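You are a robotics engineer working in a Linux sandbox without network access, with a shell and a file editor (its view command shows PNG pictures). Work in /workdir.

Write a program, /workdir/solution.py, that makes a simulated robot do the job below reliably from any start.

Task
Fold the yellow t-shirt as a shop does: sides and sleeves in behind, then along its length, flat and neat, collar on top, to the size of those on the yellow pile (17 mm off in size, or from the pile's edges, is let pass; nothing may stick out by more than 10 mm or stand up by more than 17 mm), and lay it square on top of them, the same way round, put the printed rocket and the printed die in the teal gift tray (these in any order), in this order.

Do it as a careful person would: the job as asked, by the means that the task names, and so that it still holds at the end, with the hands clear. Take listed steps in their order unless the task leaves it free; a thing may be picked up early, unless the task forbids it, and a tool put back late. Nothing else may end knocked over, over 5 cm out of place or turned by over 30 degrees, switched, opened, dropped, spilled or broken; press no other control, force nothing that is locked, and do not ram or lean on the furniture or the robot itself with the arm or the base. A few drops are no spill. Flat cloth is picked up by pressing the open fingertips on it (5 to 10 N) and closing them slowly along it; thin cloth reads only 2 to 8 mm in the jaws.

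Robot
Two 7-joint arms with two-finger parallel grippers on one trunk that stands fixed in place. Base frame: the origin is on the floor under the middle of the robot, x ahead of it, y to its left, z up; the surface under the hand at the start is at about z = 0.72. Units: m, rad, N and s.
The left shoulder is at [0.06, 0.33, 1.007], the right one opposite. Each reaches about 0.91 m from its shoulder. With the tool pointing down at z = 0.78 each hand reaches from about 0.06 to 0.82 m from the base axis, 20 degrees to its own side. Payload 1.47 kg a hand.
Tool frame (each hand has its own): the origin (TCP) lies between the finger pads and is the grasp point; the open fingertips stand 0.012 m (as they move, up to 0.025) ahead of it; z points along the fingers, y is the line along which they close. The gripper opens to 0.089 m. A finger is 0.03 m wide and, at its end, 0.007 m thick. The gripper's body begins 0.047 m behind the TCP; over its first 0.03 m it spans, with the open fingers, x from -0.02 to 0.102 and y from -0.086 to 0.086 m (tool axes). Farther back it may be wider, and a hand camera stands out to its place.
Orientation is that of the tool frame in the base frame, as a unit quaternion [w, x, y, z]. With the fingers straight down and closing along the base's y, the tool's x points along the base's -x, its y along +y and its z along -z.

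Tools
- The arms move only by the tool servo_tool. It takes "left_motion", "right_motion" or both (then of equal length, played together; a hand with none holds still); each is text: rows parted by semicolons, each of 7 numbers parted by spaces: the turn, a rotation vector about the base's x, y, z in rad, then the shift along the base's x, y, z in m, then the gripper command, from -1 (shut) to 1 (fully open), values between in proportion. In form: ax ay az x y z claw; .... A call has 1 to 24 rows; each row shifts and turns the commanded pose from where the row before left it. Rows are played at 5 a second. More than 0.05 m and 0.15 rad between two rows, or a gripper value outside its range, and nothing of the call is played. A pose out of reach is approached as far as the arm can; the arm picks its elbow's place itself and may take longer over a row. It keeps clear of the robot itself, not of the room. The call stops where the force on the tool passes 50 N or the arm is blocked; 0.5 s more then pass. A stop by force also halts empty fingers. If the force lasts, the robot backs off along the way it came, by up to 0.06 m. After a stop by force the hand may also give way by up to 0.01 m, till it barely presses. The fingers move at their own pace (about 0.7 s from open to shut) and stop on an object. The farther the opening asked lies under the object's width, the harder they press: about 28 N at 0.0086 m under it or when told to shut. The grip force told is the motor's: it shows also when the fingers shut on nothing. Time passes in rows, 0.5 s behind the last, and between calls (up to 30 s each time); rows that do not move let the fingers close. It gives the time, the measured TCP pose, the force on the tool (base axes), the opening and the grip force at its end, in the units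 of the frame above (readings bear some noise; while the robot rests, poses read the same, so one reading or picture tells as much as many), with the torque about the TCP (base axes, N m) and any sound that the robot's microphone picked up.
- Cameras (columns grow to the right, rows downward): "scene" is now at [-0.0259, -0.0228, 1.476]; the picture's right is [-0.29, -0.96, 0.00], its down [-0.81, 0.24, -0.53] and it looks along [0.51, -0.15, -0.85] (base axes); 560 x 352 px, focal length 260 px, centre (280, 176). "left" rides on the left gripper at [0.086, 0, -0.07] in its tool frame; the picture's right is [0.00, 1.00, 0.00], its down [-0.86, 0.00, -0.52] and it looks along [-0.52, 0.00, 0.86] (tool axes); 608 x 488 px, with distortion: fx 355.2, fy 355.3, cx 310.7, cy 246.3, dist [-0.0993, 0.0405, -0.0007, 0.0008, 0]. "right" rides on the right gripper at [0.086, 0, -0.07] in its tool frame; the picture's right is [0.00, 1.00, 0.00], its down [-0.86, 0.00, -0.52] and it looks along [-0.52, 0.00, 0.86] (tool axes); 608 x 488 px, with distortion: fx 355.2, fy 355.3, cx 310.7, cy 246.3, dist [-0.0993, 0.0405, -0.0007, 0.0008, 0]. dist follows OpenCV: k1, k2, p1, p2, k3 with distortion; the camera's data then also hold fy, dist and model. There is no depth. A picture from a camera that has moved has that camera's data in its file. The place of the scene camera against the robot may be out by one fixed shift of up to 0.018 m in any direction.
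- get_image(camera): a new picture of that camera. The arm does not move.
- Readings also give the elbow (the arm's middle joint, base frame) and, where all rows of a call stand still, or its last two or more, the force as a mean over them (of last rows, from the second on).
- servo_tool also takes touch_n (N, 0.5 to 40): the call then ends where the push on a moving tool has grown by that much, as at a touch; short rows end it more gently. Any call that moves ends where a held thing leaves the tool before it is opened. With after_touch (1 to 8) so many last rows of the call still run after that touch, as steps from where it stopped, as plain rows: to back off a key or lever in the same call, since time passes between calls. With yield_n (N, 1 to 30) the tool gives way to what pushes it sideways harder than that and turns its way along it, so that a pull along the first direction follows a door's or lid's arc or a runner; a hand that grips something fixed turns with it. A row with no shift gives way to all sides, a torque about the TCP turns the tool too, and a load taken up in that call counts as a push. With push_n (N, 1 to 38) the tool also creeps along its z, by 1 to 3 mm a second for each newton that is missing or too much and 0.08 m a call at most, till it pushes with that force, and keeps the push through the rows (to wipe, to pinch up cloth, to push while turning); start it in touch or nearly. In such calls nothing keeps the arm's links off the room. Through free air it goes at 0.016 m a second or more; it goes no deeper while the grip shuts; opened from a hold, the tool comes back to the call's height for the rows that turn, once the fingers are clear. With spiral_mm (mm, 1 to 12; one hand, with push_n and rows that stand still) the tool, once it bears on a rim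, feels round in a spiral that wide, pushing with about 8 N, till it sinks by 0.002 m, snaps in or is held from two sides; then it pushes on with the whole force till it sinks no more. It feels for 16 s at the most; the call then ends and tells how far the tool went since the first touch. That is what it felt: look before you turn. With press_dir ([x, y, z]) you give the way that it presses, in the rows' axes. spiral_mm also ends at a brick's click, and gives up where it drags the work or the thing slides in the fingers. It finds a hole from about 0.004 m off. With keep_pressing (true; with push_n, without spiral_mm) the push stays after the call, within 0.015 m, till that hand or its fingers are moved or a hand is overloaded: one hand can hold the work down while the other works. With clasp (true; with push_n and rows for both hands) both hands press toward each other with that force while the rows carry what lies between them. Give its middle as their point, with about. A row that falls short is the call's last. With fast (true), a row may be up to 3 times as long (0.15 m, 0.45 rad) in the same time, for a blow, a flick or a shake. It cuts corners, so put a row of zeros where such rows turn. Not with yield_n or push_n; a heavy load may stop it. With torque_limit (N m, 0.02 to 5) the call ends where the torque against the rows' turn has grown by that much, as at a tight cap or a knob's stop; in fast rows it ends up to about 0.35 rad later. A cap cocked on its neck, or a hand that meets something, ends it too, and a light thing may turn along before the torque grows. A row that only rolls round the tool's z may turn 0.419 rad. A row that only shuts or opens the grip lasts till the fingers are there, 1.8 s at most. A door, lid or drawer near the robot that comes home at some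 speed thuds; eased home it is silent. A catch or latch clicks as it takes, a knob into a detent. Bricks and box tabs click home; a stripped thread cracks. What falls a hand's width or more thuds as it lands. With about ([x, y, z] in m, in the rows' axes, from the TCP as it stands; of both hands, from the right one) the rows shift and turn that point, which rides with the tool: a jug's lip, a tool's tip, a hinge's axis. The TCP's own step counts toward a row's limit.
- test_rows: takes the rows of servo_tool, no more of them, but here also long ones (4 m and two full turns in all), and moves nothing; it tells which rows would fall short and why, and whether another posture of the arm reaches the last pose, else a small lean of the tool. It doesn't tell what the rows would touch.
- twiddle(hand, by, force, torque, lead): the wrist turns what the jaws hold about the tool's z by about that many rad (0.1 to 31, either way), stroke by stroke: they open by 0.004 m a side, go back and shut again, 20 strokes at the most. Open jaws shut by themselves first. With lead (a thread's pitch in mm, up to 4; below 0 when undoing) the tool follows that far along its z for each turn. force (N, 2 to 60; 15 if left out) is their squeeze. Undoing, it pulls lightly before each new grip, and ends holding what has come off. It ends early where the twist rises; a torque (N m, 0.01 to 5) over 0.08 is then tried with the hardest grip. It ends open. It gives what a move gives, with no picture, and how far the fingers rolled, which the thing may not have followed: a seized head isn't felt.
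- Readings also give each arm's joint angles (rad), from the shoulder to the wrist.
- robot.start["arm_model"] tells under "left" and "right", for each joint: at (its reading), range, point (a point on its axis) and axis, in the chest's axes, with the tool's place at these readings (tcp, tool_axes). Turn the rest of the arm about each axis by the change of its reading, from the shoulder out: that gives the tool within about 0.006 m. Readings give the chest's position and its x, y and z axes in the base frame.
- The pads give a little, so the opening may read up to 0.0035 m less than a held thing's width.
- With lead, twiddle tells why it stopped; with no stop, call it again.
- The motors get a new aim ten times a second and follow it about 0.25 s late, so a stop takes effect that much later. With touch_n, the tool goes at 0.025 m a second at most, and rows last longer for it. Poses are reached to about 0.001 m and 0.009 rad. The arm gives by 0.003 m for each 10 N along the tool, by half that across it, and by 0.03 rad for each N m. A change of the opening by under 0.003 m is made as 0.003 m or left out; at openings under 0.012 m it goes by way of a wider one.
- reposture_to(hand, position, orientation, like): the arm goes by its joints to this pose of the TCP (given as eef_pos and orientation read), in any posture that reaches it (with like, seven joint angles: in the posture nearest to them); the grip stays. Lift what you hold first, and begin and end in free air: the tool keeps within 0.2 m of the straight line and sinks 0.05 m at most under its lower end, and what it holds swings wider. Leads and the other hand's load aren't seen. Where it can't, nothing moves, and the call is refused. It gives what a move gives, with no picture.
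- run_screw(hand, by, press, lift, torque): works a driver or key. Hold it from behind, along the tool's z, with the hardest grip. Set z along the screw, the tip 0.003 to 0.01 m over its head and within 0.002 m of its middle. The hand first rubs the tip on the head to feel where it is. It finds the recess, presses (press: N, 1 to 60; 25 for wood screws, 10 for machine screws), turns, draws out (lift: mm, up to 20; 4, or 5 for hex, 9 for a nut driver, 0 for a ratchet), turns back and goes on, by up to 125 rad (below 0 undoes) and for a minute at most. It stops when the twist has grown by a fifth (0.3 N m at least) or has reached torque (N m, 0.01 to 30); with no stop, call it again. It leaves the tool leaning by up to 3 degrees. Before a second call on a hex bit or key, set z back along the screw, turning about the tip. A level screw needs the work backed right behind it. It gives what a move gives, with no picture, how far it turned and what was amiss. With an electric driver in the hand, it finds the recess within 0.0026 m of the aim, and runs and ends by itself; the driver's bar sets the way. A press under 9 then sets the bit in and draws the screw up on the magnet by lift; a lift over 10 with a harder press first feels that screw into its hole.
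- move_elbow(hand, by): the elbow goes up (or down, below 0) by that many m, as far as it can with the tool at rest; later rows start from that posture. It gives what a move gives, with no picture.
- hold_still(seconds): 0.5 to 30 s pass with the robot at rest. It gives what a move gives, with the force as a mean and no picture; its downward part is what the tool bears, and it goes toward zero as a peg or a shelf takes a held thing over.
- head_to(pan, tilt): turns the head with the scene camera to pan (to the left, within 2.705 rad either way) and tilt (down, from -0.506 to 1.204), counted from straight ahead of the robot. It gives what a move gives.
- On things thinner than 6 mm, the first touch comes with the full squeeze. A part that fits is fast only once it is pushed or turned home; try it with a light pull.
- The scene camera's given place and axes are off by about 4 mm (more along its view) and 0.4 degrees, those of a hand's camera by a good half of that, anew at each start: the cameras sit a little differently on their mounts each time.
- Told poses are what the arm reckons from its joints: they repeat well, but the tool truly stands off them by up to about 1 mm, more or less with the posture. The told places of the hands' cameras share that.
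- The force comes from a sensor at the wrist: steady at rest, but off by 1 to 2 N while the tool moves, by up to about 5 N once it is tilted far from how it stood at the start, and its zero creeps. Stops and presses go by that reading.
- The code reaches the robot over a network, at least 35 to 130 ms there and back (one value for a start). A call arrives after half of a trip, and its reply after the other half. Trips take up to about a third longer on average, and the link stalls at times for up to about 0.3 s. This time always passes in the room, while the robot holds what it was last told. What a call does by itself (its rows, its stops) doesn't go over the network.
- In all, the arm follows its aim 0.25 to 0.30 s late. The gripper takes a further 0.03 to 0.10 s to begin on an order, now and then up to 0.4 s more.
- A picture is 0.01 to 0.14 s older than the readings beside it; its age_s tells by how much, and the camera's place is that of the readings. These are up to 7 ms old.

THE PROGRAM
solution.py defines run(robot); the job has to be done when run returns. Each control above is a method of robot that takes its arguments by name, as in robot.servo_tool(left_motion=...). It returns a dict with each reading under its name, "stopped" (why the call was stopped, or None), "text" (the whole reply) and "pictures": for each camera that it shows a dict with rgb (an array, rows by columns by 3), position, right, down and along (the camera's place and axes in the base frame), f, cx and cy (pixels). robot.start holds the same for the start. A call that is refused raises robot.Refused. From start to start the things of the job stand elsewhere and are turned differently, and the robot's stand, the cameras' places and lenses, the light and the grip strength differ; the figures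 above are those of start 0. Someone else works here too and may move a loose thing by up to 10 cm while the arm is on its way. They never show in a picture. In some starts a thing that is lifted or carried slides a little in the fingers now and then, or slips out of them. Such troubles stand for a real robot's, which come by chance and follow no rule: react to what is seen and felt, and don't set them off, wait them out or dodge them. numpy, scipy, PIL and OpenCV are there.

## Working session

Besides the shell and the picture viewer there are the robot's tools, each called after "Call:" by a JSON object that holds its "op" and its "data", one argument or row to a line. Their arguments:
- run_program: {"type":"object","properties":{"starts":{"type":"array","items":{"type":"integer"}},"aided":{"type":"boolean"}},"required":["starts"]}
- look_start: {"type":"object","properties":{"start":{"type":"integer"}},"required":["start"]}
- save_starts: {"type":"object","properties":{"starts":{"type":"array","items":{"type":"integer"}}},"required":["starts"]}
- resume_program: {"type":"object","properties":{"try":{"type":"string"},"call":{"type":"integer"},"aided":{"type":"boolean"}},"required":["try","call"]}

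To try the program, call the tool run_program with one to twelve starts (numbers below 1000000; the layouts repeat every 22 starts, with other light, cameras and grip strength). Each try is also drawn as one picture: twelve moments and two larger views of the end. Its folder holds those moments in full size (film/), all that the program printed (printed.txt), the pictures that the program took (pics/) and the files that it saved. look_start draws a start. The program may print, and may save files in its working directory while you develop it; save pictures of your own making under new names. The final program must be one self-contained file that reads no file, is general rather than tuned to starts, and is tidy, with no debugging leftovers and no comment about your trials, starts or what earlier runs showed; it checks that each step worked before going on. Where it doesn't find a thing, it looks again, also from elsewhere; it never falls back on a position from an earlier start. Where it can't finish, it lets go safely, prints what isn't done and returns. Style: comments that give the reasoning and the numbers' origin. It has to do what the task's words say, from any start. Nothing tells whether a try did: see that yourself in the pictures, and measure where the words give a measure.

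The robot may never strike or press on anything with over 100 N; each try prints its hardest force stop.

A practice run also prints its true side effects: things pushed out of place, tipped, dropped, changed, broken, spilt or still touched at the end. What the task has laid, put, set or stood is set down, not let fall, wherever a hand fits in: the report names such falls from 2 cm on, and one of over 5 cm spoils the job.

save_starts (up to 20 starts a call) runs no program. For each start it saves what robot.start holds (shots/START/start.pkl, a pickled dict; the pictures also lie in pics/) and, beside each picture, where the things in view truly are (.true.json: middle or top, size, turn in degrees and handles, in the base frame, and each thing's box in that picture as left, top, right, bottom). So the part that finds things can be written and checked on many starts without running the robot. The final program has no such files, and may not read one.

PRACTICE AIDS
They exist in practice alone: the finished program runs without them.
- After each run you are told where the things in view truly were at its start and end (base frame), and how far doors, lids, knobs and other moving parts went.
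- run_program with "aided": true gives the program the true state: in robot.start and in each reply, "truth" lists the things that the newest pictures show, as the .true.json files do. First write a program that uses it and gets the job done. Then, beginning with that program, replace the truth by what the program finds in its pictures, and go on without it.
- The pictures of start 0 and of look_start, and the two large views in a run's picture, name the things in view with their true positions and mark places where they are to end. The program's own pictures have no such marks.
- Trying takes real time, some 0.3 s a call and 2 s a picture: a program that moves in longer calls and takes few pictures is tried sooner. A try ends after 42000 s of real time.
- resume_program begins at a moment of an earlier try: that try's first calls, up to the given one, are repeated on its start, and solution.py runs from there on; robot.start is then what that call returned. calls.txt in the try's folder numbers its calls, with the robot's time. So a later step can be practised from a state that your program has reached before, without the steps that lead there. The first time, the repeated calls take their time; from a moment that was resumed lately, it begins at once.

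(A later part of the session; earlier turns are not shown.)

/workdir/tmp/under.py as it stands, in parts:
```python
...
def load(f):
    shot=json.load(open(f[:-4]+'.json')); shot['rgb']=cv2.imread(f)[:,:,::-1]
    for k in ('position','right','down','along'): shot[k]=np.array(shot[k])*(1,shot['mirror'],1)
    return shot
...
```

View /workdir/tmp/dr.png

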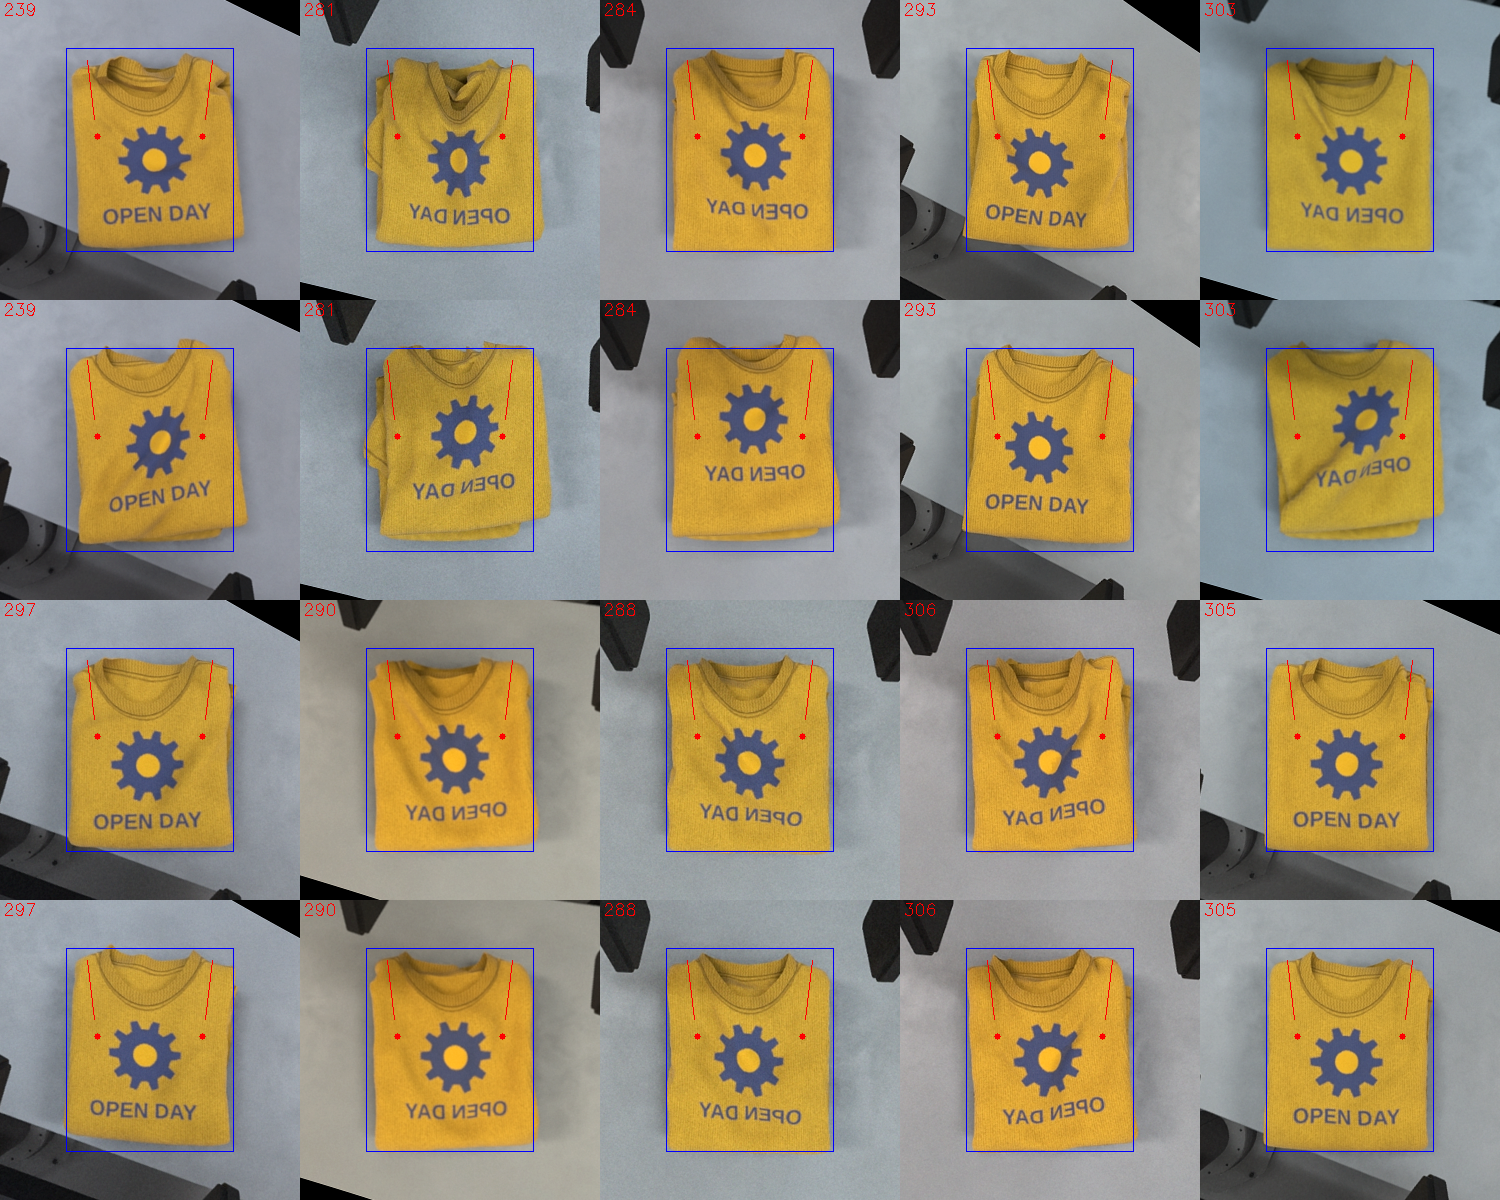

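```bash
cd /workdir && for d in runs/021_start* runs/020_start*; do echo -n "$d: "; grep "^PIC" $d/log.txt | grep -E "tidy|stage|onto_pile-see_pile" | python3 -c "
import sys,re
o=[]
for l in sys.stdin:
    m=re.search(r\"\('yellow t', \[.*?\], \S+, (\S+?)\)\",l)
    if m and m.group(1)!='None': o.append('%s:%.0f'%(l.split()[1].split('-')[-2][-8:] if '-' in l.split()[1] else l.split()[1][-7:],(float(m.group(1))-.762)*1e3))
print(' '.join(o))"; done; grep "^PIC" runs/021_start222/log.txt | tail -22 | cut -c1-220 | head -8
```

```text
runs/021_start220: nto_pile:0 nto_pile:-4 _on_pile:33 tidy:33 _on_pile:27 nto_pile:25
runs/021_start222: nto_pile:-1 nto_pile:0 _on_pile:35 tidy:35 _on_pile:32 tidy:31 nto_pile:31
runs/021_start223: nto_pile:-8 nto_pile:-8 _on_pile:35 tidy:31 _on_pile:28 nto_pile:28
runs/021_start224: nto_pile:-1 nto_pile:-3 _on_pile:38 _on_pile:33 nto_pile:28
runs/021_start225: 
runs/021_start226: nto_pile:-3 nto_pile:-3 _on_pile:37 tidy:31 _on_pile:30 nto_pile:27
runs/021_start227: nto_pile:-1
runs/021_start228: nto_pile:-2 nto_pile:-2 _on_pile:40 _on_pile:31 nto_pile:29
runs/021_start229: nto_pile:-2 nto_pile:0 _on_pile:35 _on_pile:36 nto_pile:34
runs/021_start230: nto_pile:-8 nto_pile:-5 _on_pile:34 _on_pile:30 nto_pile:29
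runs/021_start236: nto_pile:-3 nto_pile:-4 _on_pile:38 _on_pile:33 nto_pile:33
runs/021_start240: nto_pile:-7 nto_pile:-9 _on_pile:30 tidy:29 _on_pile:28 nto_pile:27
runs/020_start198: nto_pile:-8 nto_pile:-7 ess_flat:35 ess_flat:48 ess_flat:34 nto_pile:26
runs/020_start199: nto_pile:3 nto_pile:2 ess_flat:33 ess_flat:32 ess_flat:33 nto_pile:31
runs/020_start201: nto_pile:-2 nto_pile:-6 ess_flat:28 ess_flat:31 ess_flat:30 nto_pile:26
runs/020_start202: nto_pile:-4 nto_pile:-3 ess_flat:41 ess_flat:29 ess_flat:43 nto_pile:31
runs/020_start205: nto_pile:8 nto_pile:7 ess_flat:38 ess_flat:49 ess_flat:41 nto_pile:32
runs/020_start206: nto_pile:-6 nto_pile:-5 ess_flat:33 ess_flat:33 ess_flat:31 nto_pile:24
runs/020_start207: nto_pile:-1 nto_pile:12 ess_flat:48 ess_flat:37 ess_flat:34 nto_pile:33
runs/020_start208: nto_pile:-3 nto_pile:-4 ess_flat:36 ess_flat:33 ess_flat:39 nto_pile:30
runs/020_start209: nto_pile:-1 nto_pile:-3 ess_flat:37 ess_flat:36 ess_flat:32 nto_pile:28
runs/020_start213: nto_pile:-8 nto_pile:-6 ess_flat:39 ess_flat:28 ess_flat:33 nto_pile:27
runs/020_start214: nto_pile:-1 nto_pile:-5 ess_flat:43 ess_flat:37 ess_flat:37 nto_pile:31
runs/020_start218: nto_pile:-1 nto_pile:-3 ess_flat:40 ess_flat:34 ess_flat:45 nto_pile:38
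PIC p20_onto_pile-tidy-stage_a-centre_on_pile-see_pile ('yellow t', [0.481, 0.29, 0.774], None, 0.797) ('folded y', [0.461, 0.289, 0.751], 82.0, None) ('folded y', [0.461, 0.297, 0.73], 81.0, None)
PIC p21_onto_pile-tidy-stage_t ('yellow t', [0.481, 0.288, 0.774], None, 0.797) ('folded y', [0.461, 0.289, 0.751], 82.0, None) ('folded y', [0.461, 0.296, 0.73], 81.0, None)
PIC p22_onto_pile-tidy-stage_b-centre_on_pile-see_pile ('yellow t', [0.48, 0.288, 0.773], None, 0.794) ('folded y', [0.461, 0.289, 0.751], 82.0, None) ('folded y', [0.461, 0.296, 0.73], 81.0, None)
PIC p23_onto_pile-tidy-stage_c ('yellow t', [0.481, 0.287, 0.773], None, 0.793) ('folded y', [0.461, 0.289, 0.751], 82.0, None) ('folded y', [0.461, 0.296, 0.73], 81.0, None)
PIC p24_onto_pile-see_pile ('yellow t', [0.482, 0.287, 0.773], None, 0.793) ('folded y', [0.461, 0.289, 0.751], 82.0, None) ('folded y', [0.461, 0.296, 0.73], 81.0, None)
PIC p25_onto_pile-slide_pile-see_pile ('yellow t', [0.488, 0.391, 0.773], None, 0.792) ('folded y', [0.467, 0.389, 0.751], 92.0, None) ('folded y', [0.464, 0.389, 0.73], 91.0, None)
PIC p26_onto_pile-slide_pile-see_pile ('yellow t', [0.49, 0.404, 0.773], None, 0.792) ('folded y', [0.47, 0.403, 0.751], 92.0, None) ('folded y', [0.467, 0.403, 0.73], 91.0, None)
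PIC p27_onto_pile-slide_pile-see_pile ('yellow t', [0.493, 0.415, 0.773], None, 0.792) ('folded y', [0.472, 0.414, 0.751], 91.0, None) ('folded y', [0.471, 0.415, 0.73], 89.0, None)
```

```bash
cd /workdir && ls tmp/t0*.txt; python3 tmp/fin2.py tmp/f026.png 026 tmp/t026.txt 4; [ -f tmp/t023.txt ] && python3 tmp/fin2.py tmp/f023.png 023 tmp/t023.txt 4; grep -n "def laying" -B2 -A32 src/c_steps.py; grep -n "def lay_on_pile" -A22 src/c_steps.py; grep -n "def see_pile" -B25 -A22 src/c_steps.py
```

```text
tmp/t026.txt
tmp/t028.txt
281 216x205 +6deg past edges mm: collar -0 fold -2 left +5 right +11
268 225x189 -1deg past edges mm: collar -4 fold +1 left +5 right -5
270 224x194 -1deg past edges mm: collar -9 fold +4 left +7 right +0
284 232x188 +0deg past edges mm: collar -4 fold +7 left -3 right +2
266 222x185 +7deg past edges mm: collar -8 fold +11 left +9 right +2
277 229x185 -1deg past edges mm: collar +5 fold -4 left -1 right -3
272 215x181 +2deg past edges mm: collar +4 fold -16 left -2 right -1
279 229x180 +2deg past edges mm: collar +1 fold -2 left +2 right -6
282 223x182 -1deg past edges mm: collar -10 fold +4 left -7 right +0
283 226x183 -2deg past edges mm: collar -5 fold +3 left +2 right -4
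264 219x181 -3deg past edges mm: collar -8 fold +2 left +6 right -9
516-
517-
518:def laying(pile, length, stub=0.075, skew=0.0):
519-    """The hands' way over the pile, for a shirt held `stub` from its open end.
520-
521-    The fold hangs down behind the pile's edge, which sweeps it back as the hands go on: set straight
522-    down, it would tuck under. The last stretch is low and draws the shirt straight.
523-    """
524-    facing = np.sign(pile.collar[0])
525-    angle = azimuth(left_of(pile.collar) * -facing) - skew * facing
526-    hang, edge = length - stub + 0.005, -PILE_LENGTH / 2
527-    end = length / 2 - stub + (0.01 if facing > 0 else 0.006)      # a shirt that is turned over loses more to slack
528-    return [(pile.middle + pile.collar * ahead, PILE_TOP + height, angle, -pile.collar * lean, SPLAY)
529-            for ahead, height, lean in ((edge - 0.02, hang + 0.03, 0.15), (edge - 0.02, hang - 0.017, 0.15),
530-                                        (edge + 0.035, hang - 0.027, 0.15), (edge + 0.09, hang - 0.075, 0.15),
531-                                        (end - 0.04, 0.05, 0.2), (end, 0.02, 0.3))]
532-
533-
534-def stations_for(pile, length, edge):
535-    """Places for the pile where both hands can lay the shirt on it, each with its cost, the best first."""
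536-    facing = np.sign(pile.collar[0])
537-    found = []
538-    for angle in np.radians(np.arange(-10, 26, 7)):
539-        for x in np.arange(max(0.41, edge + 0.135), 0.55, 0.02):
540-            for y in np.arange(-0.48, -0.27, 0.015):
541-                place = Pile(vec(x, y), unit(angle) * facing)
542-                cost = (0.04 * abs(wrap(azimuth(place.collar) - azimuth(pile.collar)))
543-                        + 0.03 * norm(place.middle - pile.middle))
544-                way = laying(place, length)
545-                for (middle, height, line, lean, splay), weight in ((way[0], 0.4), (way[-1], 1.0)):
546-                    for hand, sign in ((INNER, -1), (OUTER, 1)):
547-                        q = pose(middle + sign * 0.075 * unit(line), height, 0, lean - sign * splay * unit(line))
548-                        cost += weight * sum(misfit(hand, q))
549-                found.append((cost, place))
550-    return sorted(found, key=lambda pair: pair[0])
724:def lay_on_pile(rig, box, pile):
725-    """Lays the folded shirt on the pile, fold first. Going toward the pile's collar brings its collar on top."""
726-    outline, (middle, ahead, length, _) = see_folded(rig, *box[:2])
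727-    left, tip = left_of(ahead), (outline @ ahead).min()
728-    # Pinches on the open end lock every layer if they go well past the hem: it may lie 20 mm farther in
729-    # than it was laid. Jaws that are over 0.06 wide also keep the tilted hand's lower finger on the table.
730-    depth = COLLAR_PAST_HEM['hem on top'] + 0.046 if pile.collar[0] > 0 else COLLAR_PAST_HEM['collar on top'] + 0.032
731-    if pile.collar[0] < 0:
732-        # The hands will come close to the outer shoulder. Wound this way, its elbow gives way outward.
733-        rig.untwist(OUTER, 0.2, to=0.7)
734-    # Both cameras face outward: facing inward, the inner one would end under its forearm.
735-    cameras = dict.fromkeys(HANDS, azimuth(-left))
736-    pair = take_corners(rig, outline, ahead, depth, cameras, 7, 0.38, drawn=0.003, wanted=5.7, fewest=3.5)
737-    pair.half += 0.002
738-    back = [(pair.middle + ahead * 0.025, 0.08, pair.angle, ahead * 0.2, SPLAY),
739-            (pair.middle - ahead * 0.012, 0.02, pair.angle, -ahead * 0.3, SPLAY)]
740-
741-    def give_back(why):
742-        carry(rig, pair.paths(*back), step=0.025)
743-        let_go(rig, {hand: -ahead for hand in HANDS}, 0.06, 0.01, WIDE)
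744-        raise Missed(why)
745-
746-    carry(rig, pair.paths(back[0]), step=0.03)
454-                          station(goal, -0.18, top - 0.024, 0.3, nearer=nearer),
455-                          station(goal, -0.11, 0.1, 1, nearer=0.4 * nearer)), step=0.04)
456-
457-    # Each hand's camera now sees the outer end and its own side of it.
458-    seen = {hand: yellow_outline(rig.picture(hand), goal - along * 0.04, 0.008) for hand in HANDS}
459-    end = max((outline @ along).max() for outline in seen.values())
460-    sides = span(seen[OUTER], away, 0.05 - end)[0], span(seen[INNER], away, 0.05 - end)[1]
461-    past = COLLAR_PAST_HEM['collar on top'] if collar_inner else -COLLAR_PAST_HEM['hem on top']
462-    turn = 0.0 if collar_inner else -TOWING_SKEW
463-    goal = along * (end + past - stub) + away * np.mean(sides)
464-    low = [station(goal, -0.03, 0.05, 1, -0.15, turn=turn), station(goal, 0, 0.026, 1, -0.3, turn=turn)]
465-    if collar_inner:
466-        carry(rig, pair.paths(low.pop(0)), step=0.03)
467-        # The side itself is straight to 3 mm. A sleeve that has swung past it is lifted, drawn inward and laid
468-        # anew: once only, and not high, or the other sleeve falls out. The cloth lags, so the hands overshoot.
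469-        if bulge(rig.picture(INNER), along * end + away * sides[1], along) > 0.004:
470-            low[:0] = [station(goal, ahead, height, 1, nearer=aside) for ahead, height, aside in
471-                       ((-0.07, 0.08, 0.03), (-0.11, 0.115, 0.055), (-0.065, 0.07, 0.025), (-0.03, 0.05, -0.015))]
472-    carry(rig, pair.paths(*low), step=0.03)
473-    let_go(rig, {hand: along for hand in HANDS}, min(stub + 0.006, 0.052), gap=WIDE)
474-    return goal - along * 0.1, along
475-
476-
477-# ----------------------------------------------------------------------------------- the pile
478-
479:def see_pile(rig, near, collar=None, height=PILE_TOP - 0.008):
480-    """The pile from straight above, where its sides add nothing to its outline."""
481-    for _ in range(3):
482-        shot, outline = see_cloth(rig, near, height, 0.38, azimuth(near - SHOULDER[OUTER]), 0.45)
483-        middle = box_of(outline, unit(0))[0]
484-        if norm(middle - near) < 0.03:
485-            break
486-        near = middle
487-    mark = print_of(shot, outline, height)
488-    if mark is None:
489-        raise Trouble('no print is seen on top of the pile')
490-    # The neck leaves the collar's end bare, so the print lies toward the fold.
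491-    return Pile(*box_of(outline, middle - mark if collar is None else collar), mark)
492-
493-
494-def see_folded(rig, middle, way):
495-    """The folded shirt on the table: its outline, and its box, whose axis lies nearest to `way`."""
496-    outline = see_cloth(rig, middle + vec(0.01, 0), 0.009, 0.36, azimuth(middle - SHOULDER[OUTER]), 0.4)[1]
497-    box = box_of(outline, way)
498-    if max(abs(box[2] - PILE_LENGTH), abs(box[3] - PILE_WIDTH)) > 0.045:
499-        raise Trouble('the shirt is not folded to the size of those on the pile')
500-    return outline, box
501-
```

```bash
cd /workdir && for s in 297 305 306; do echo == $s; grep -n -A1 -E "put_in_tray|TROUBLE|LOG plan_grip" runs/028_start$s/log.txt | grep -v "^--" | grep -v PIC | sed 's/fill_tray.//; s/q=.* T=.*//' | cut -c1-150 | paste - - | head -60; done
```

```text
== 297
488:LOG plan_grip [[0.315 0.068 0.022 2.094 0.    0.    0.056], 0.0240]	489:386.6 8195 put_in_tray.travel n=8
490-      i [ 0.316  0.068  0.131  2.094 -0.003 -0.001] F=[0.1, -0.4, 0.3] o=0.056 	491:387.6 8198 put_in_tray n=2
492-      i [ 0.315  0.068  0.085  2.094 -0.004  0.   ] F=[-0.3, -0.2, 0.0] o=0.056 	494:391.0 8208 put_in_tray n=4
495-      i [ 0.315  0.069  0.022  2.094 -0.004  0.   ] F=[0.1, -0.2, 0.2] o=0.056 	496:392.3 8211 put_in_tray n=1
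497-      i [ 0.315  0.068  0.021  2.094  0.002 -0.001] F=[-0.5, -0.1, 0.0] o=0.0321 	498:394.1 8217 put_in_tray n=4
499-      i [ 0.315  0.068  0.022  2.094 -0.001 -0.006] F=[-0.6, 0.4, 3.1] o=0.028 	500:395.1 8221 put_in_tray.carry_to n=2
501-      i [ 0.314  0.068  0.067  2.096  0.001 -0.005] F=[0.0, -0.6, -0.1] o=0.028 	502:397.2 8229 put_in_tray.carry_to n=12
503-      i [ 0.504  0.133  0.067  2.503 -0.001 -0.004] F=[-0.5, -0.4, 0.0] o=0.0 	505:399.7 8235 put_in_tray.carry_to n=5
506-      i [ 0.635  0.178  0.066  2.79   0.001 -0.004] F=[-0.6, -0.1, 0.1] o=0.0 	507:401.3 8239 put_in_tray.carry_to n=1
508-      i [ 0.635  0.179  0.096  2.79  -0.002 -0.002] F=[0.3, -0.2, -0.1] o=0.0496 	509:TROUBLE Missed ('the rocket is not in the fingers',) put_in_tray.carry_to
510-402.3 8242 find.look.look.travel.rise n=1	531:LOG plan_grip [[0.447 0.13  0.022 2.618 0.    0.    0.056], 0.0240]
532:414.0 8276 put_in_tray.travel n=6	533-      i [ 0.447  0.131  0.13   2.615  0.001 -0.002] F=[0.0, 0.1, 0.4] o=0.0564 
534:415.1 8279 put_in_tray n=2	535-      i [ 0.448  0.13   0.085  2.613 -0.002 -0.001] F=[-0.2, -0.6, -0.4] o=0.0564 
537:418.5 8288 put_in_tray n=4	538-      i [ 0.448  0.131  0.022  2.613 -0.002 -0.001] F=[0.0, -0.3, -0.4] o=0.0564 
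539:419.8 8291 put_in_tray n=1	540-      i [ 0.448  0.131  0.022  2.613 -0.002 -0.001] F=[-0.1, -0.3, -0.3] o=0.0323 
541:421.6 8297 put_in_tray n=4	542-      i [ 0.448  0.131  0.022  2.613 -0.002 -0.001] F=[0.0, -0.3, -0.6] o=0.0276 
543:422.6 8302 put_in_tray.carry_to n=2	544-      i [ 0.447  0.13   0.067  2.613 -0.002 -0.001] F=[0.1, 0.3, 0.2] o=0.0276 
545:424.8 8311 put_in_tray.carry_to n=7	546-      i [0.638 0.179 0.067 2.784 0.003 0.004] F=[0.0, -0.3, -0.9] o=0.0276 
548:425.9 8317 put_in_tray.carry_to n=1	549-      i [ 0.637  0.179  0.046  2.784 -0.002  0.002] F=[-0.1, 0.2, 0.0] o=0.0276 
550:427.8 8324 put_in_tray n=6	551-      i [ 0.637  0.178  0.026  2.784 -0.004  0.003] F=[0.0, 0.0, 0.3] o=0.0276 
553:429.7 8330 put_in_tray n=4	554-      i [ 0.637  0.178  0.027  2.784 -0.004  0.003] F=[0.1, -0.2, 0.1] o=0.0456 
555:430.9 8333 put_in_tray n=3	556-      i [ 0.637  0.179  0.09   2.784 -0.004  0.003] F=[0.1, -0.4, -0.4] o=0.0456 
574:LOG plan_grip [[0.425 0.039 0.008 1.829 0.    0.    0.06 ], 0.0280]	575:441.9 8364 put_in_tray.travel n=10
576-      i [ 0.426  0.04   0.131  1.835  0.    -0.003] F=[-0.2, -0.3, 0.1] o=0.0601 	577:442.9 8366 put_in_tray n=2
578-      i [ 0.424  0.039  0.084  1.826 -0.007  0.001] F=[0.2, -0.2, -0.3] o=0.0601 	580:446.9 8377 put_in_tray n=4
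581-      i [ 0.424  0.04   0.008  1.826 -0.007  0.001] F=[-0.2, -0.1, 0.2] o=0.0601 	582:447.9 8380 put_in_tray n=1
583-      i [ 0.424  0.04   0.008  1.826 -0.004  0.008] F=[-0.3, -0.3, 0.1] o=0.036 	584:449.8 8385 put_in_tray n=4
585-      i [ 0.424  0.04   0.008  1.826 -0.004  0.008] F=[-0.2, -0.5, 0.1] o=0.028 	586:450.8 8389 put_in_tray.carry_to n=2
587-      i [ 0.425  0.04   0.053  1.826 -0.005  0.006] F=[-0.2, 0.0, 0.0] o=0.028 	588:453.8 8398 put_in_tray.carry_to n=8
589-      i [ 0.569  0.203  0.053  2.786 -0.004 -0.001] F=[0.1, 0.0, 0.0] o=0.028 	591:454.9 8403 put_in_tray.carry_to n=1
592-      i [ 0.569  0.203  0.032  2.784 -0.004 -0.001] F=[-0.8, 0.0, -0.4] o=0.028 	593:456.9 8410 put_in_tray n=6
594-      i [ 0.569  0.203  0.012  2.786 -0.004 -0.001] F=[-0.5, -0.3, 0.1] o=0.028 	596:458.8 8415 put_in_tray n=4
597-      i [ 0.569  0.203  0.013  2.784 -0.004 -0.001] F=[-0.3, -0.9, 0.0] o=0.0461 	598:460.2 8419 put_in_tray n=4
599-      i [ 0.57   0.203  0.09   2.786 -0.004 -0.001] F=[-0.3, -0.4, -0.4] o=0.0461 	
== 305
505:LOG plan_grip [[0.412 0.226 0.022 2.618 0.    0.    0.056], 0.0240]	506:393.5 7297 put_in_tray.travel n=8
507-      i [0.411 0.226 0.13  2.616 0.002 0.001] F=[-0.2, 0.3, 0.3] o=0.056 	508:394.3 7300 put_in_tray n=1
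509-      i [ 0.412  0.226  0.086  2.616 -0.002  0.001] F=[-0.3, 0.0, -0.4] o=0.056 	511:397.8 7311 put_in_tray n=4
512-      i [0.412 0.226 0.022 2.613 0.    0.   ] F=[-0.2, 0.3, 0.5] o=0.0556 	513:399.0 7315 put_in_tray n=1
514-      i [0.412 0.226 0.022 2.613 0.    0.   ] F=[-0.3, 0.4, 0.4] o=0.032 	515:400.6 7319 put_in_tray n=4
516-      i [0.412 0.226 0.022 2.613 0.    0.   ] F=[-0.2, 0.3, 0.5] o=0.0 	517:402.0 7323 put_in_tray.carry_to n=1
518-      i [0.413 0.226 0.053 2.616 0.002 0.001] F=[-0.2, 0.2, 0.4] o=0.0496 	519:TROUBLE Missed ('the rocket is not in the fingers',) put_in_tray.carry_to
520-403.0 7325 find.look.look.travel.rise n=2	541:LOG plan_grip [[0.341 0.178 0.022 2.618 0.    0.    0.056], 0.0240]
542:413.4 7359 put_in_tray.travel n=8	543-      i [0.341 0.177 0.13  2.626 0.006 0.   ] F=[-0.2, 0.3, 0.0] o=0.056 
544:414.4 7361 put_in_tray n=2	545-      i [ 0.342  0.179  0.086  2.611 -0.005  0.004] F=[-0.1, 0.3, 0.1] o=0.056 
547:417.8 7371 put_in_tray n=4	548-      i [ 0.341  0.178  0.022  2.611 -0.003  0.003] F=[-0.5, 0.7, 0.1] o=0.056 
549:418.8 7374 put_in_tray n=1	550-      i [ 0.341  0.178  0.022  2.611 -0.003  0.003] F=[-0.4, 0.7, 0.3] o=0.032 
551:420.7 7379 put_in_tray n=4	552-      i [ 0.341  0.178  0.022  2.611 -0.003  0.003] F=[-0.3, 0.7, 0.1] o=0.0276 
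553:421.7 7383 put_in_tray.carry_to n=2	554-      i [ 0.34   0.178  0.067  2.611 -0.005  0.004] F=[-0.1, 0.4, 0.0] o=0.0276 
555:425.1 7396 put_in_tray.carry_to n=14	556-      i [ 0.737  0.088  0.067  2.549  0.027 -0.021] F=[-0.4, 0.1, 0.3] o=0.0276 
558:426.2 7402 put_in_tray.carry_to n=1	559-      i [ 0.738  0.089  0.049  2.551  0.031 -0.022] F=[-0.1, 0.1, 1.3] o=0.0276 
560:428.1 7409 put_in_tray n=6	561-      i [ 0.737  0.089  0.026  2.551  0.027 -0.021] F=[-0.4, 0.0, 1.0] o=0.0276 
563:429.7 7414 put_in_tray n=4	564-      i [ 0.737  0.089  0.028  2.551  0.027 -0.021] F=[-0.3, 0.3, 0.5] o=0.0456 
565:431.1 7418 put_in_tray n=3	566-      i [ 0.737  0.088  0.091  2.551  0.029 -0.021] F=[0.3, 0.3, 0.6] o=0.0456 
584:LOG plan_grip [[0.574 0.124 0.008 2.409 0.    0.    0.06 ], 0.0280]	585:442.2 7451 put_in_tray.travel n=6
586-      i [ 0.575  0.124  0.13   2.407 -0.008 -0.003] F=[0.0, 0.2, 0.2] o=0.0596 	587:443.8 7456 put_in_tray n=1
588-      i [0.574 0.124 0.086 2.407 0.005 0.002] F=[0.0, 0.5, 0.4] o=0.0596 	590:447.7 7470 put_in_tray n=4
591-      i [0.574 0.124 0.009 2.407 0.003 0.003] F=[-0.2, 0.1, 0.3] o=0.0596 	592:448.9 7475 put_in_tray n=1
593-      i [0.574 0.124 0.009 2.411 0.003 0.003] F=[-0.4, 0.2, 0.4] o=0.0356 	594:450.8 7482 put_in_tray n=4
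595-      i [0.574 0.124 0.009 2.411 0.003 0.003] F=[-0.5, 0.1, 0.5] o=0.028 	596:451.8 7487 put_in_tray.carry_to n=2
597-      i [0.573 0.124 0.053 2.411 0.001 0.004] F=[0.0, 0.3, -0.1] o=0.028 	598:453.2 7494 put_in_tray.carry_to n=4
599-      i [0.677 0.128 0.055 2.561 0.004 0.001] F=[-0.1, -0.1, 0.6] o=0.028 	601:454.5 7502 put_in_tray.carry_to n=1
602-      i [0.677 0.128 0.033 2.561 0.004 0.001] F=[-0.3, 0.3, 0.2] o=0.028 	603:456.4 7509 put_in_tray n=6
604-      i [0.676 0.128 0.013 2.561 0.004 0.001] F=[0.0, 0.5, 0.5] o=0.028 	606:458.0 7514 put_in_tray n=4
607-      i [0.677 0.129 0.014 2.561 0.004 0.001] F=[-0.3, 0.3, 0.4] o=0.046 	608:459.5 7519 put_in_tray n=4
609-      i [0.676 0.128 0.09  2.561 0.004 0.001] F=[-0.4, 0.3, 0.2] o=0.046 	
== 306
475:LOG plan_grip [[0.702 0.32  0.022 3.142 0.    0.    0.056], 0.0240]	476:373.1 7414 put_in_tray.travel n=6
477-      i [ 0.703  0.32   0.13   3.142 -0.008 -0.002] F=[0.2, 0.4, 0.4] o=0.0563 	478:374.7 7418 put_in_tray n=1
479-      i [ 0.703  0.319  0.086  3.142  0.002 -0.004] F=[0.1, 0.3, 0.2] o=0.0563 	481:378.8 7430 put_in_tray n=4
482-      i [ 0.701  0.319  0.022  3.142  0.002 -0.004] F=[0.1, 0.2, 0.4] o=0.056 	483:380.0 7433 put_in_tray n=1
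484-      i [ 0.701  0.319  0.022  3.142  0.002 -0.004] F=[0.1, 0.1, 0.3] o=0.0325 	485:381.8 7440 put_in_tray n=4
486-      i [ 0.701  0.319  0.022  3.142  0.002 -0.004] F=[0.6, 0.1, 0.5] o=0.028 	487:383.0 7444 put_in_tray.carry_to n=2
488-      i [ 0.702  0.319  0.067  3.142  0.004 -0.004] F=[0.4, 0.1, 0.3] o=0.0 	490:383.8 7446 put_in_tray.carry_to n=1
491-      i [ 0.702  0.319  0.067  3.14   0.004 -0.004] F=[0.4, 0.2, 0.2] o=0.0 	492:385.2 7451 put_in_tray.carry_to n=1
493-      i [ 0.702  0.319  0.097  3.142 -0.006  0.   ] F=[0.3, -0.1, 0.1] o=0.0501 	494:TROUBLE Missed ('the rocket is not in the fingers',) put_in_tray.carry_to
495-386.0 7453 find.look.look.travel.rise n=1	512:LOG plan_grip [[0.702 0.32  0.022 3.142 0.    0.    0.056], 0.0240]
513:394.7 7485 put_in_tray.travel n=6	514-      i [ 0.702  0.32   0.13   3.138 -0.002 -0.004] F=[0.8, 0.4, 0.6] o=0.0557 
515:395.9 7489 put_in_tray n=1	516-      i [ 0.703  0.32   0.085  3.142  0.006 -0.002] F=[0.6, 0.2, 0.2] o=0.0557 
518:399.2 7500 put_in_tray n=4	519-      i [0.702 0.319 0.023 3.142 0.006 0.   ] F=[0.5, 0.4, 0.2] o=0.0557 
520:400.2 7503 put_in_tray n=1	521-      i [0.702 0.319 0.023 3.142 0.006 0.   ] F=[0.4, 0.2, 0.4] o=0.0325 
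522:402.0 7512 put_in_tray n=4	523-      i [ 0.702  0.319  0.023  3.142  0.006 -0.002] F=[0.5, 0.2, 0.4] o=0.0277 
524:403.3 7519 put_in_tray.carry_to n=2	525-      i [0.702 0.319 0.067 3.142 0.004 0.   ] F=[0.1, 0.3, 0.2] o=0.0 
527:404.1 7522 put_in_tray.carry_to n=1	528-      i [0.702 0.319 0.067 3.142 0.004 0.   ] F=[0.1, 0.3, 0.3] o=0.0 
529:405.7 7528 put_in_tray.carry_to n=1	530-      i [ 0.702  0.32   0.096  3.142 -0.002  0.   ] F=[0.4, 0.3, 0.5] o=0.0501 
531:TROUBLE Missed ('the rocket is not in the fingers',) put_in_tray.carry_to	532-406.6 7531 find.look.look.travel.rise n=1
553:LOG plan_grip [[0.66  0.311 0.005 3.498 0.    0.    0.056], 0.0240]	554:417.6 7584 put_in_tray.travel n=6
555-      i [ 0.658  0.312  0.131  3.494 -0.004 -0.003] F=[0.4, 0.0, 0.1] o=0.0563 	556:418.8 7587 put_in_tray n=2
557-      i [ 0.66   0.311  0.084  3.503 -0.004 -0.003] F=[0.3, 0.1, 0.3] o=0.0563 	559:422.8 7601 put_in_tray n=4
560-      i [ 0.659  0.311  0.004  3.503 -0.004 -0.003] F=[0.3, -0.1, 0.6] o=0.0563 	561:423.8 7604 put_in_tray n=1
562-      i [ 0.66   0.311  0.005  3.503  0.    -0.002] F=[1.0, -0.1, 2.4] o=0.0325 	563:425.7 7611 put_in_tray n=4
564-      i [0.66  0.311 0.006 3.503 0.002 0.002] F=[1.3, 0.1, 3.7] o=0.0291 	565:427.5 7617 put_in_tray.carry_to n=2
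566-      i [ 0.66   0.311  0.049  3.503 -0.002  0.002] F=[0.5, 0.2, 0.1] o=0.028 	567:429.5 7625 put_in_tray.carry_to n=7
568-      i [0.476 0.221 0.048 3.314 0.002 0.002] F=[0.6, 0.0, 0.2] o=0.028 	570:430.5 7634 put_in_tray.carry_to n=1
571-      i [0.477 0.221 0.027 3.314 0.002 0.002] F=[0.3, 0.4, -0.1] o=0.028 	572:432.2 7642 put_in_tray n=6
573-      i [0.477 0.22  0.012 3.314 0.002 0.002] F=[0.4, -0.1, 0.8] o=0.028 	575:434.1 7649 put_in_tray n=4
576-      i [0.477 0.221 0.013 3.314 0.002 0.002] F=[0.4, 0.1, 0.3] o=0.0465 	577:435.5 7655 put_in_tray n=4
578-      i [0.476 0.221 0.091 3.314 0.002 0.002] F=[0.1, -0.1, 0.1] o=0.0465 	596:LOG plan_grip [[ 0.756  0.188  0.008  2.353  0.014 -0.014  0.06 ], 0.0280]
597:444.1 7691 put_in_tray.travel n=8	598-      i [ 0.755  0.188  0.131  2.353  0.048 -0.02 ] F=[0.6, 0.1, 1.4] o=0.0605 
599:445.1 7695 put_in_tray n=2	600-      i [ 0.756  0.187  0.085  2.353  0.015 -0.015] F=[0.4, 0.4, 0.7] o=0.0605 
602:449.0 7706 put_in_tray n=4	603-      i [ 0.757  0.187  0.008  2.353  0.015 -0.015] F=[0.2, 0.1, 0.6] o=0.0605 
604:450.0 7709 put_in_tray n=1	605-      i [ 0.757  0.187  0.008  2.353  0.015 -0.015] F=[0.3, 0.1, 0.5] o=0.0364 
606:451.8 7717 put_in_tray n=4	607-      i [ 0.757  0.187  0.009  2.353  0.015 -0.015] F=[0.2, 0.2, 0.6] o=0.028 
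608:453.0 7722 put_in_tray.carry_to n=2	609-      i [ 0.757  0.187  0.053  2.353  0.015 -0.015] F=[0.4, 0.1, 0.4] o=0.028 
610:455.4 7733 put_in_tray.carry_to n=8	611-      i [0.538 0.231 0.054 3.308 0.024 0.   ] F=[0.8, 0.3, 0.2] o=0.028 
613:456.4 7739 put_in_tray.carry_to n=1	614-      i [ 0.538  0.231  0.032  3.306  0.024 -0.   ] F=[0.3, 0.2, 0.3] o=0.028 
615:458.2 7745 put_in_tray n=6	616-      i [0.538 0.231 0.013 3.306 0.022 0.002] F=[0.0, 0.1, 0.8] o=0.028 
618:459.8 7750 put_in_tray n=4	619-      i [0.538 0.231 0.014 3.306 0.022 0.002] F=[0.4, 0.2, 0.5] o=0.0459 
620:461.2 7753 put_in_tray n=4	621-      i [ 0.538  0.23   0.09   3.306  0.024 -0.   ] F=[0.1, 0.2, 0.6] o=0.0459 
```

```bash
cd /workdir && ls -d runs/*/pics 2>/dev/null | head; ls runs/028_start295/film; df -h . | tail -1; cat tmp/edit28.py | head -12; python3 - <<'E'
import pickle,glob
s=pickle.load(open(sorted(glob.glob('shots/*/start.pkl'))[0],'rb'))
print([j['range'] for j in s['arm_model']['right']['joints']] if 'joints' in s['arm_model']['right'] else s['arm_model']['right'])
E
```

```text
runs/019_start134/pics
runs/019_start137/pics
runs/019_start141/pics
runs/019_start145/pics
runs/019_start150/pics
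runs/019_start154/pics
runs/019_start160/pics
runs/019_start173/pics
runs/019_start175/pics
runs/019_start188/pics
00_0s.png
01_26s.png
02_45s.png
03_68s.png
04_96s.png
05_117s.png
06_151s.png
07_184s.png
08_231s.png
09_288s.png
10_339s.png
11_407s.png
/dev/vda        252G  5.6G   76G   7% /
exec(open('/workdir/tmp/edit19.py').read().split("A, B, C =")[0])
C = '/workdir/src/c_steps.py'
sub(C, [
('''def arc(q, end, height, rise, lean):''',
'''def bulge(shot, corner, along):
    """How far anything sticks out from the far side of the cloth, in the stretch before that corner."""
    middle = corner - 0.095 * along
    try:
        outline = yellow_outline(shot, middle - 0.01 * left_of(along), 0.008)
        point, way = fit_side(outline, along, middle @ along - 0.065, middle @ along + 0.065, 1)
    except Trouble:     # the folded shirt is looked over afterwards
        return 0.0
{'at': [1.49034, -0.39706, -0.8765, 1.98549, -0.30665, 1.42593, -2.44137], 'range': [[-3.05433, 3.05433], [-2.02458, 2.05949], [-3.05433, 3.05433], [-0.05236, 3.15905], [-3.05433, 3.05433], [-1.65806, 3.10669], [-3.05433, 3.05433]], 'point': [[0.06, -0.33, 0.0], [0.06, -0.33, 0.0], [0.0509, -0.4429, 0.2702], [0.0936, -0.4153, 0.2832], [0.3761, -0.208, 0.3066], [0.3761, -0.208, 0.3066], [0.4343, -0.1593, 0.2096]], 'axis': [[0.0, 0.0, 1.0], [-0.9968, 0.0805, 0.0], [-0.0311, -0.3854, 0.9222], [-0.5808, 0.7579, 0.2972], [0.7571, 0.637, -0.1451], [-0.644, 0.765, -0.0016], [0.0004, -0.0018, -1.0]], 'slides': [False, False, False, False, False, False, False], 'tcp': [0.4343, -0.1595, 0.0598], 'tool_axes': [[-1.0, 0.0004, -0.0004], [0.0004, 1.0, -0.0018], [0.0004, -0.0018, -1.0]]}
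```

View /workdir/runs/028_start295/film.png

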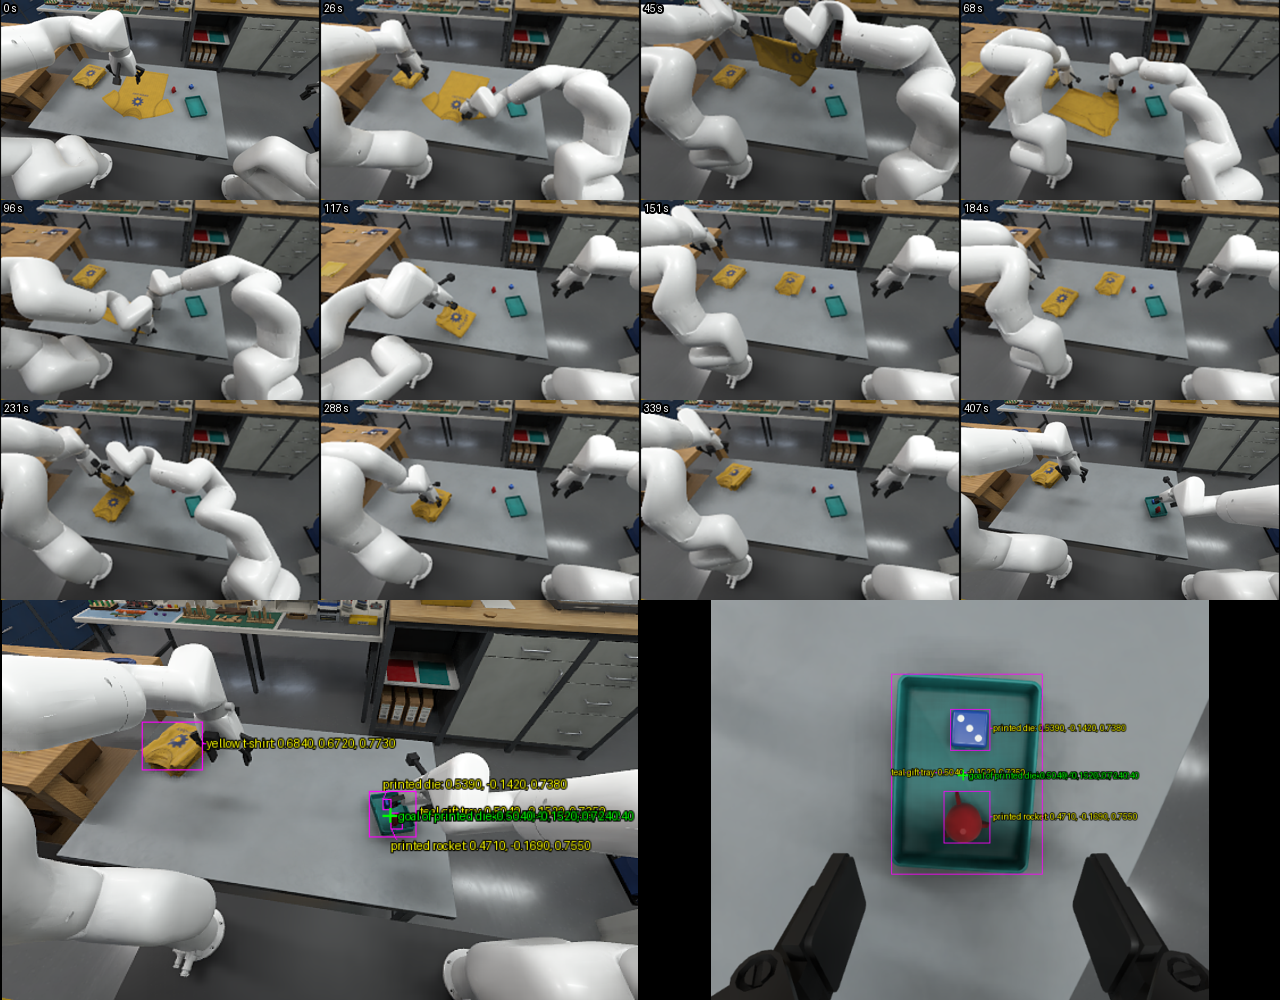

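```bash
cd /workdir && for d in runs/019_start134 runs/02[3678]_start*; do echo "$d pics: $(ls $d/pics 2>/dev/null | wc -l) p: $(ls $d/p*.png 2>/dev/null| wc -l) $(du -sm $d | cut -f1)MB"; done | column -c 200; ls runs/019_start134/pics | head -8; ls runs/019_start134/pics | tail -4; sed -n 1,12p runs/028_start295/calls.txt | cut -c1-200; cat runs/028_start295/printed.txt
```

```text
000_left.json
000_left.png
000_right.json
000_right.png
000_scene.json
000_scene.png
004_left.json
004_left.png
242_right.json
242_right.png
244_right.json
244_right.png
1 5.4 s servo_tool
2 6.4 s servo_tool
3 6.4 s get_image
4 6.5 s get_image
5 9.1 s servo_tool
6 9.1 s get_image
7 9.2 s get_image
8 14.1 s servo_tool
9 17.1 s servo_tool
10 18.8 s servo_tool
11 18.9 s get_image
12 20.0 s servo_toolbash: column: command not found
```

```bash
cd /workdir && for d in runs/019_start134 runs/02[01368]_start*; do echo -n "${d#runs/} pics:$(ls $d/pics 2>/dev/null | wc -l) p:$(ls $d/p*.png 2>/dev/null| wc -l) | "; done; echo; cat runs/019_start134/pics/242_right.json | head -c 900
```

```text
019_start134 pics:80 p:37 | 020_start198 pics:58 p:26 | 020_start199 pics:90 p:42 | 020_start201 pics:60 p:27 | 020_start202 pics:84 p:39 | 020_start205 pics:60 p:27 | 020_start206 pics:90 p:42 | 020_start207 pics:92 p:43 | 020_start208 pics:72 p:33 | 020_start209 pics:84 p:39 | 020_start213 pics:80 p:37 | 020_start214 pics:60 p:27 | 020_start218 pics:62 p:28 | 021_start220 pics:88 p:41 | 021_start222 pics:88 p:41 | 021_start223 pics:84 p:39 | 021_start224 pics:84 p:39 | 021_start225 pics:22 p:8 | 021_start226 pics:86 p:40 | 021_start227 pics:34 p:14 | 021_start228 pics:98 p:46 | 021_start229 pics:84 p:39 | 021_start230 pics:86 p:40 | 021_start236 pics:80 p:37 | 021_start240 pics:84 p:39 | 023_start221 pics:84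 p:39 | 023_start231 pics:84 p:39 | 023_start232 pics:82 p:38 | 023_start233 pics:92 p:43 | 023_start234 pics:88 p:41 | 023_start237 pics:56 p:25 | 023_start239 pics:84 p:39 | 023_start241 pics:86 p:40 | 023_start246 pics:84 p:39 | 023_start247 pics:82 p:38 | 023_start249 pics:90 p:42 | 023_start251 pics:86 p:40 | 026_start264 pics:84 p:39 | 026_start266 pics:88 p:41 | 026_start268 pics:82 p:38 | 026_start270 pics:82 p:38 | 026_start272 pics:94 p:44 | 026_start273 pics:84 p:39 | 026_start277 pics:84 p:39 | 026_start279 pics:78 p:36 | 026_start281 pics:86 p:40 | 026_start282 pics:82 p:38 | 026_start283 pics:86 p:40 | 026_start284 pics:84 p:39 | 028_start286 pics:84 p:39 | 028_start288 pics:86 p:40 | 028_start289 pics:88 p:41 | 028_start290 pics:86 p:40 | 028_start293 pics:98 p:46 | 028_start295 pics:90 p:42 | 028_start296 pics:88 p:41 | 028_start297 pics:100 p:47 | 028_start302 pics:86 p:40 | 028_start303 pics:92 p:43 | 028_start305 pics:102 p:48 | 028_start306 pics:108 p:51 | 
{"position": [0.4674, -0.2419, 0.9676], "right": [0.2143, -0.9767, -0.0068], "down": [-0.9621, -0.2123, 0.1709], "along": [-0.1683, -0.0301, -0.9853], "f": 355.2, "cx": 310.7, "cy": 246.3, "fy": 355.3, "dist": [-0.0993, 0.0405, -0.0007, 0.0008, 0], "model": "radial", "age_s": 0.024}
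```

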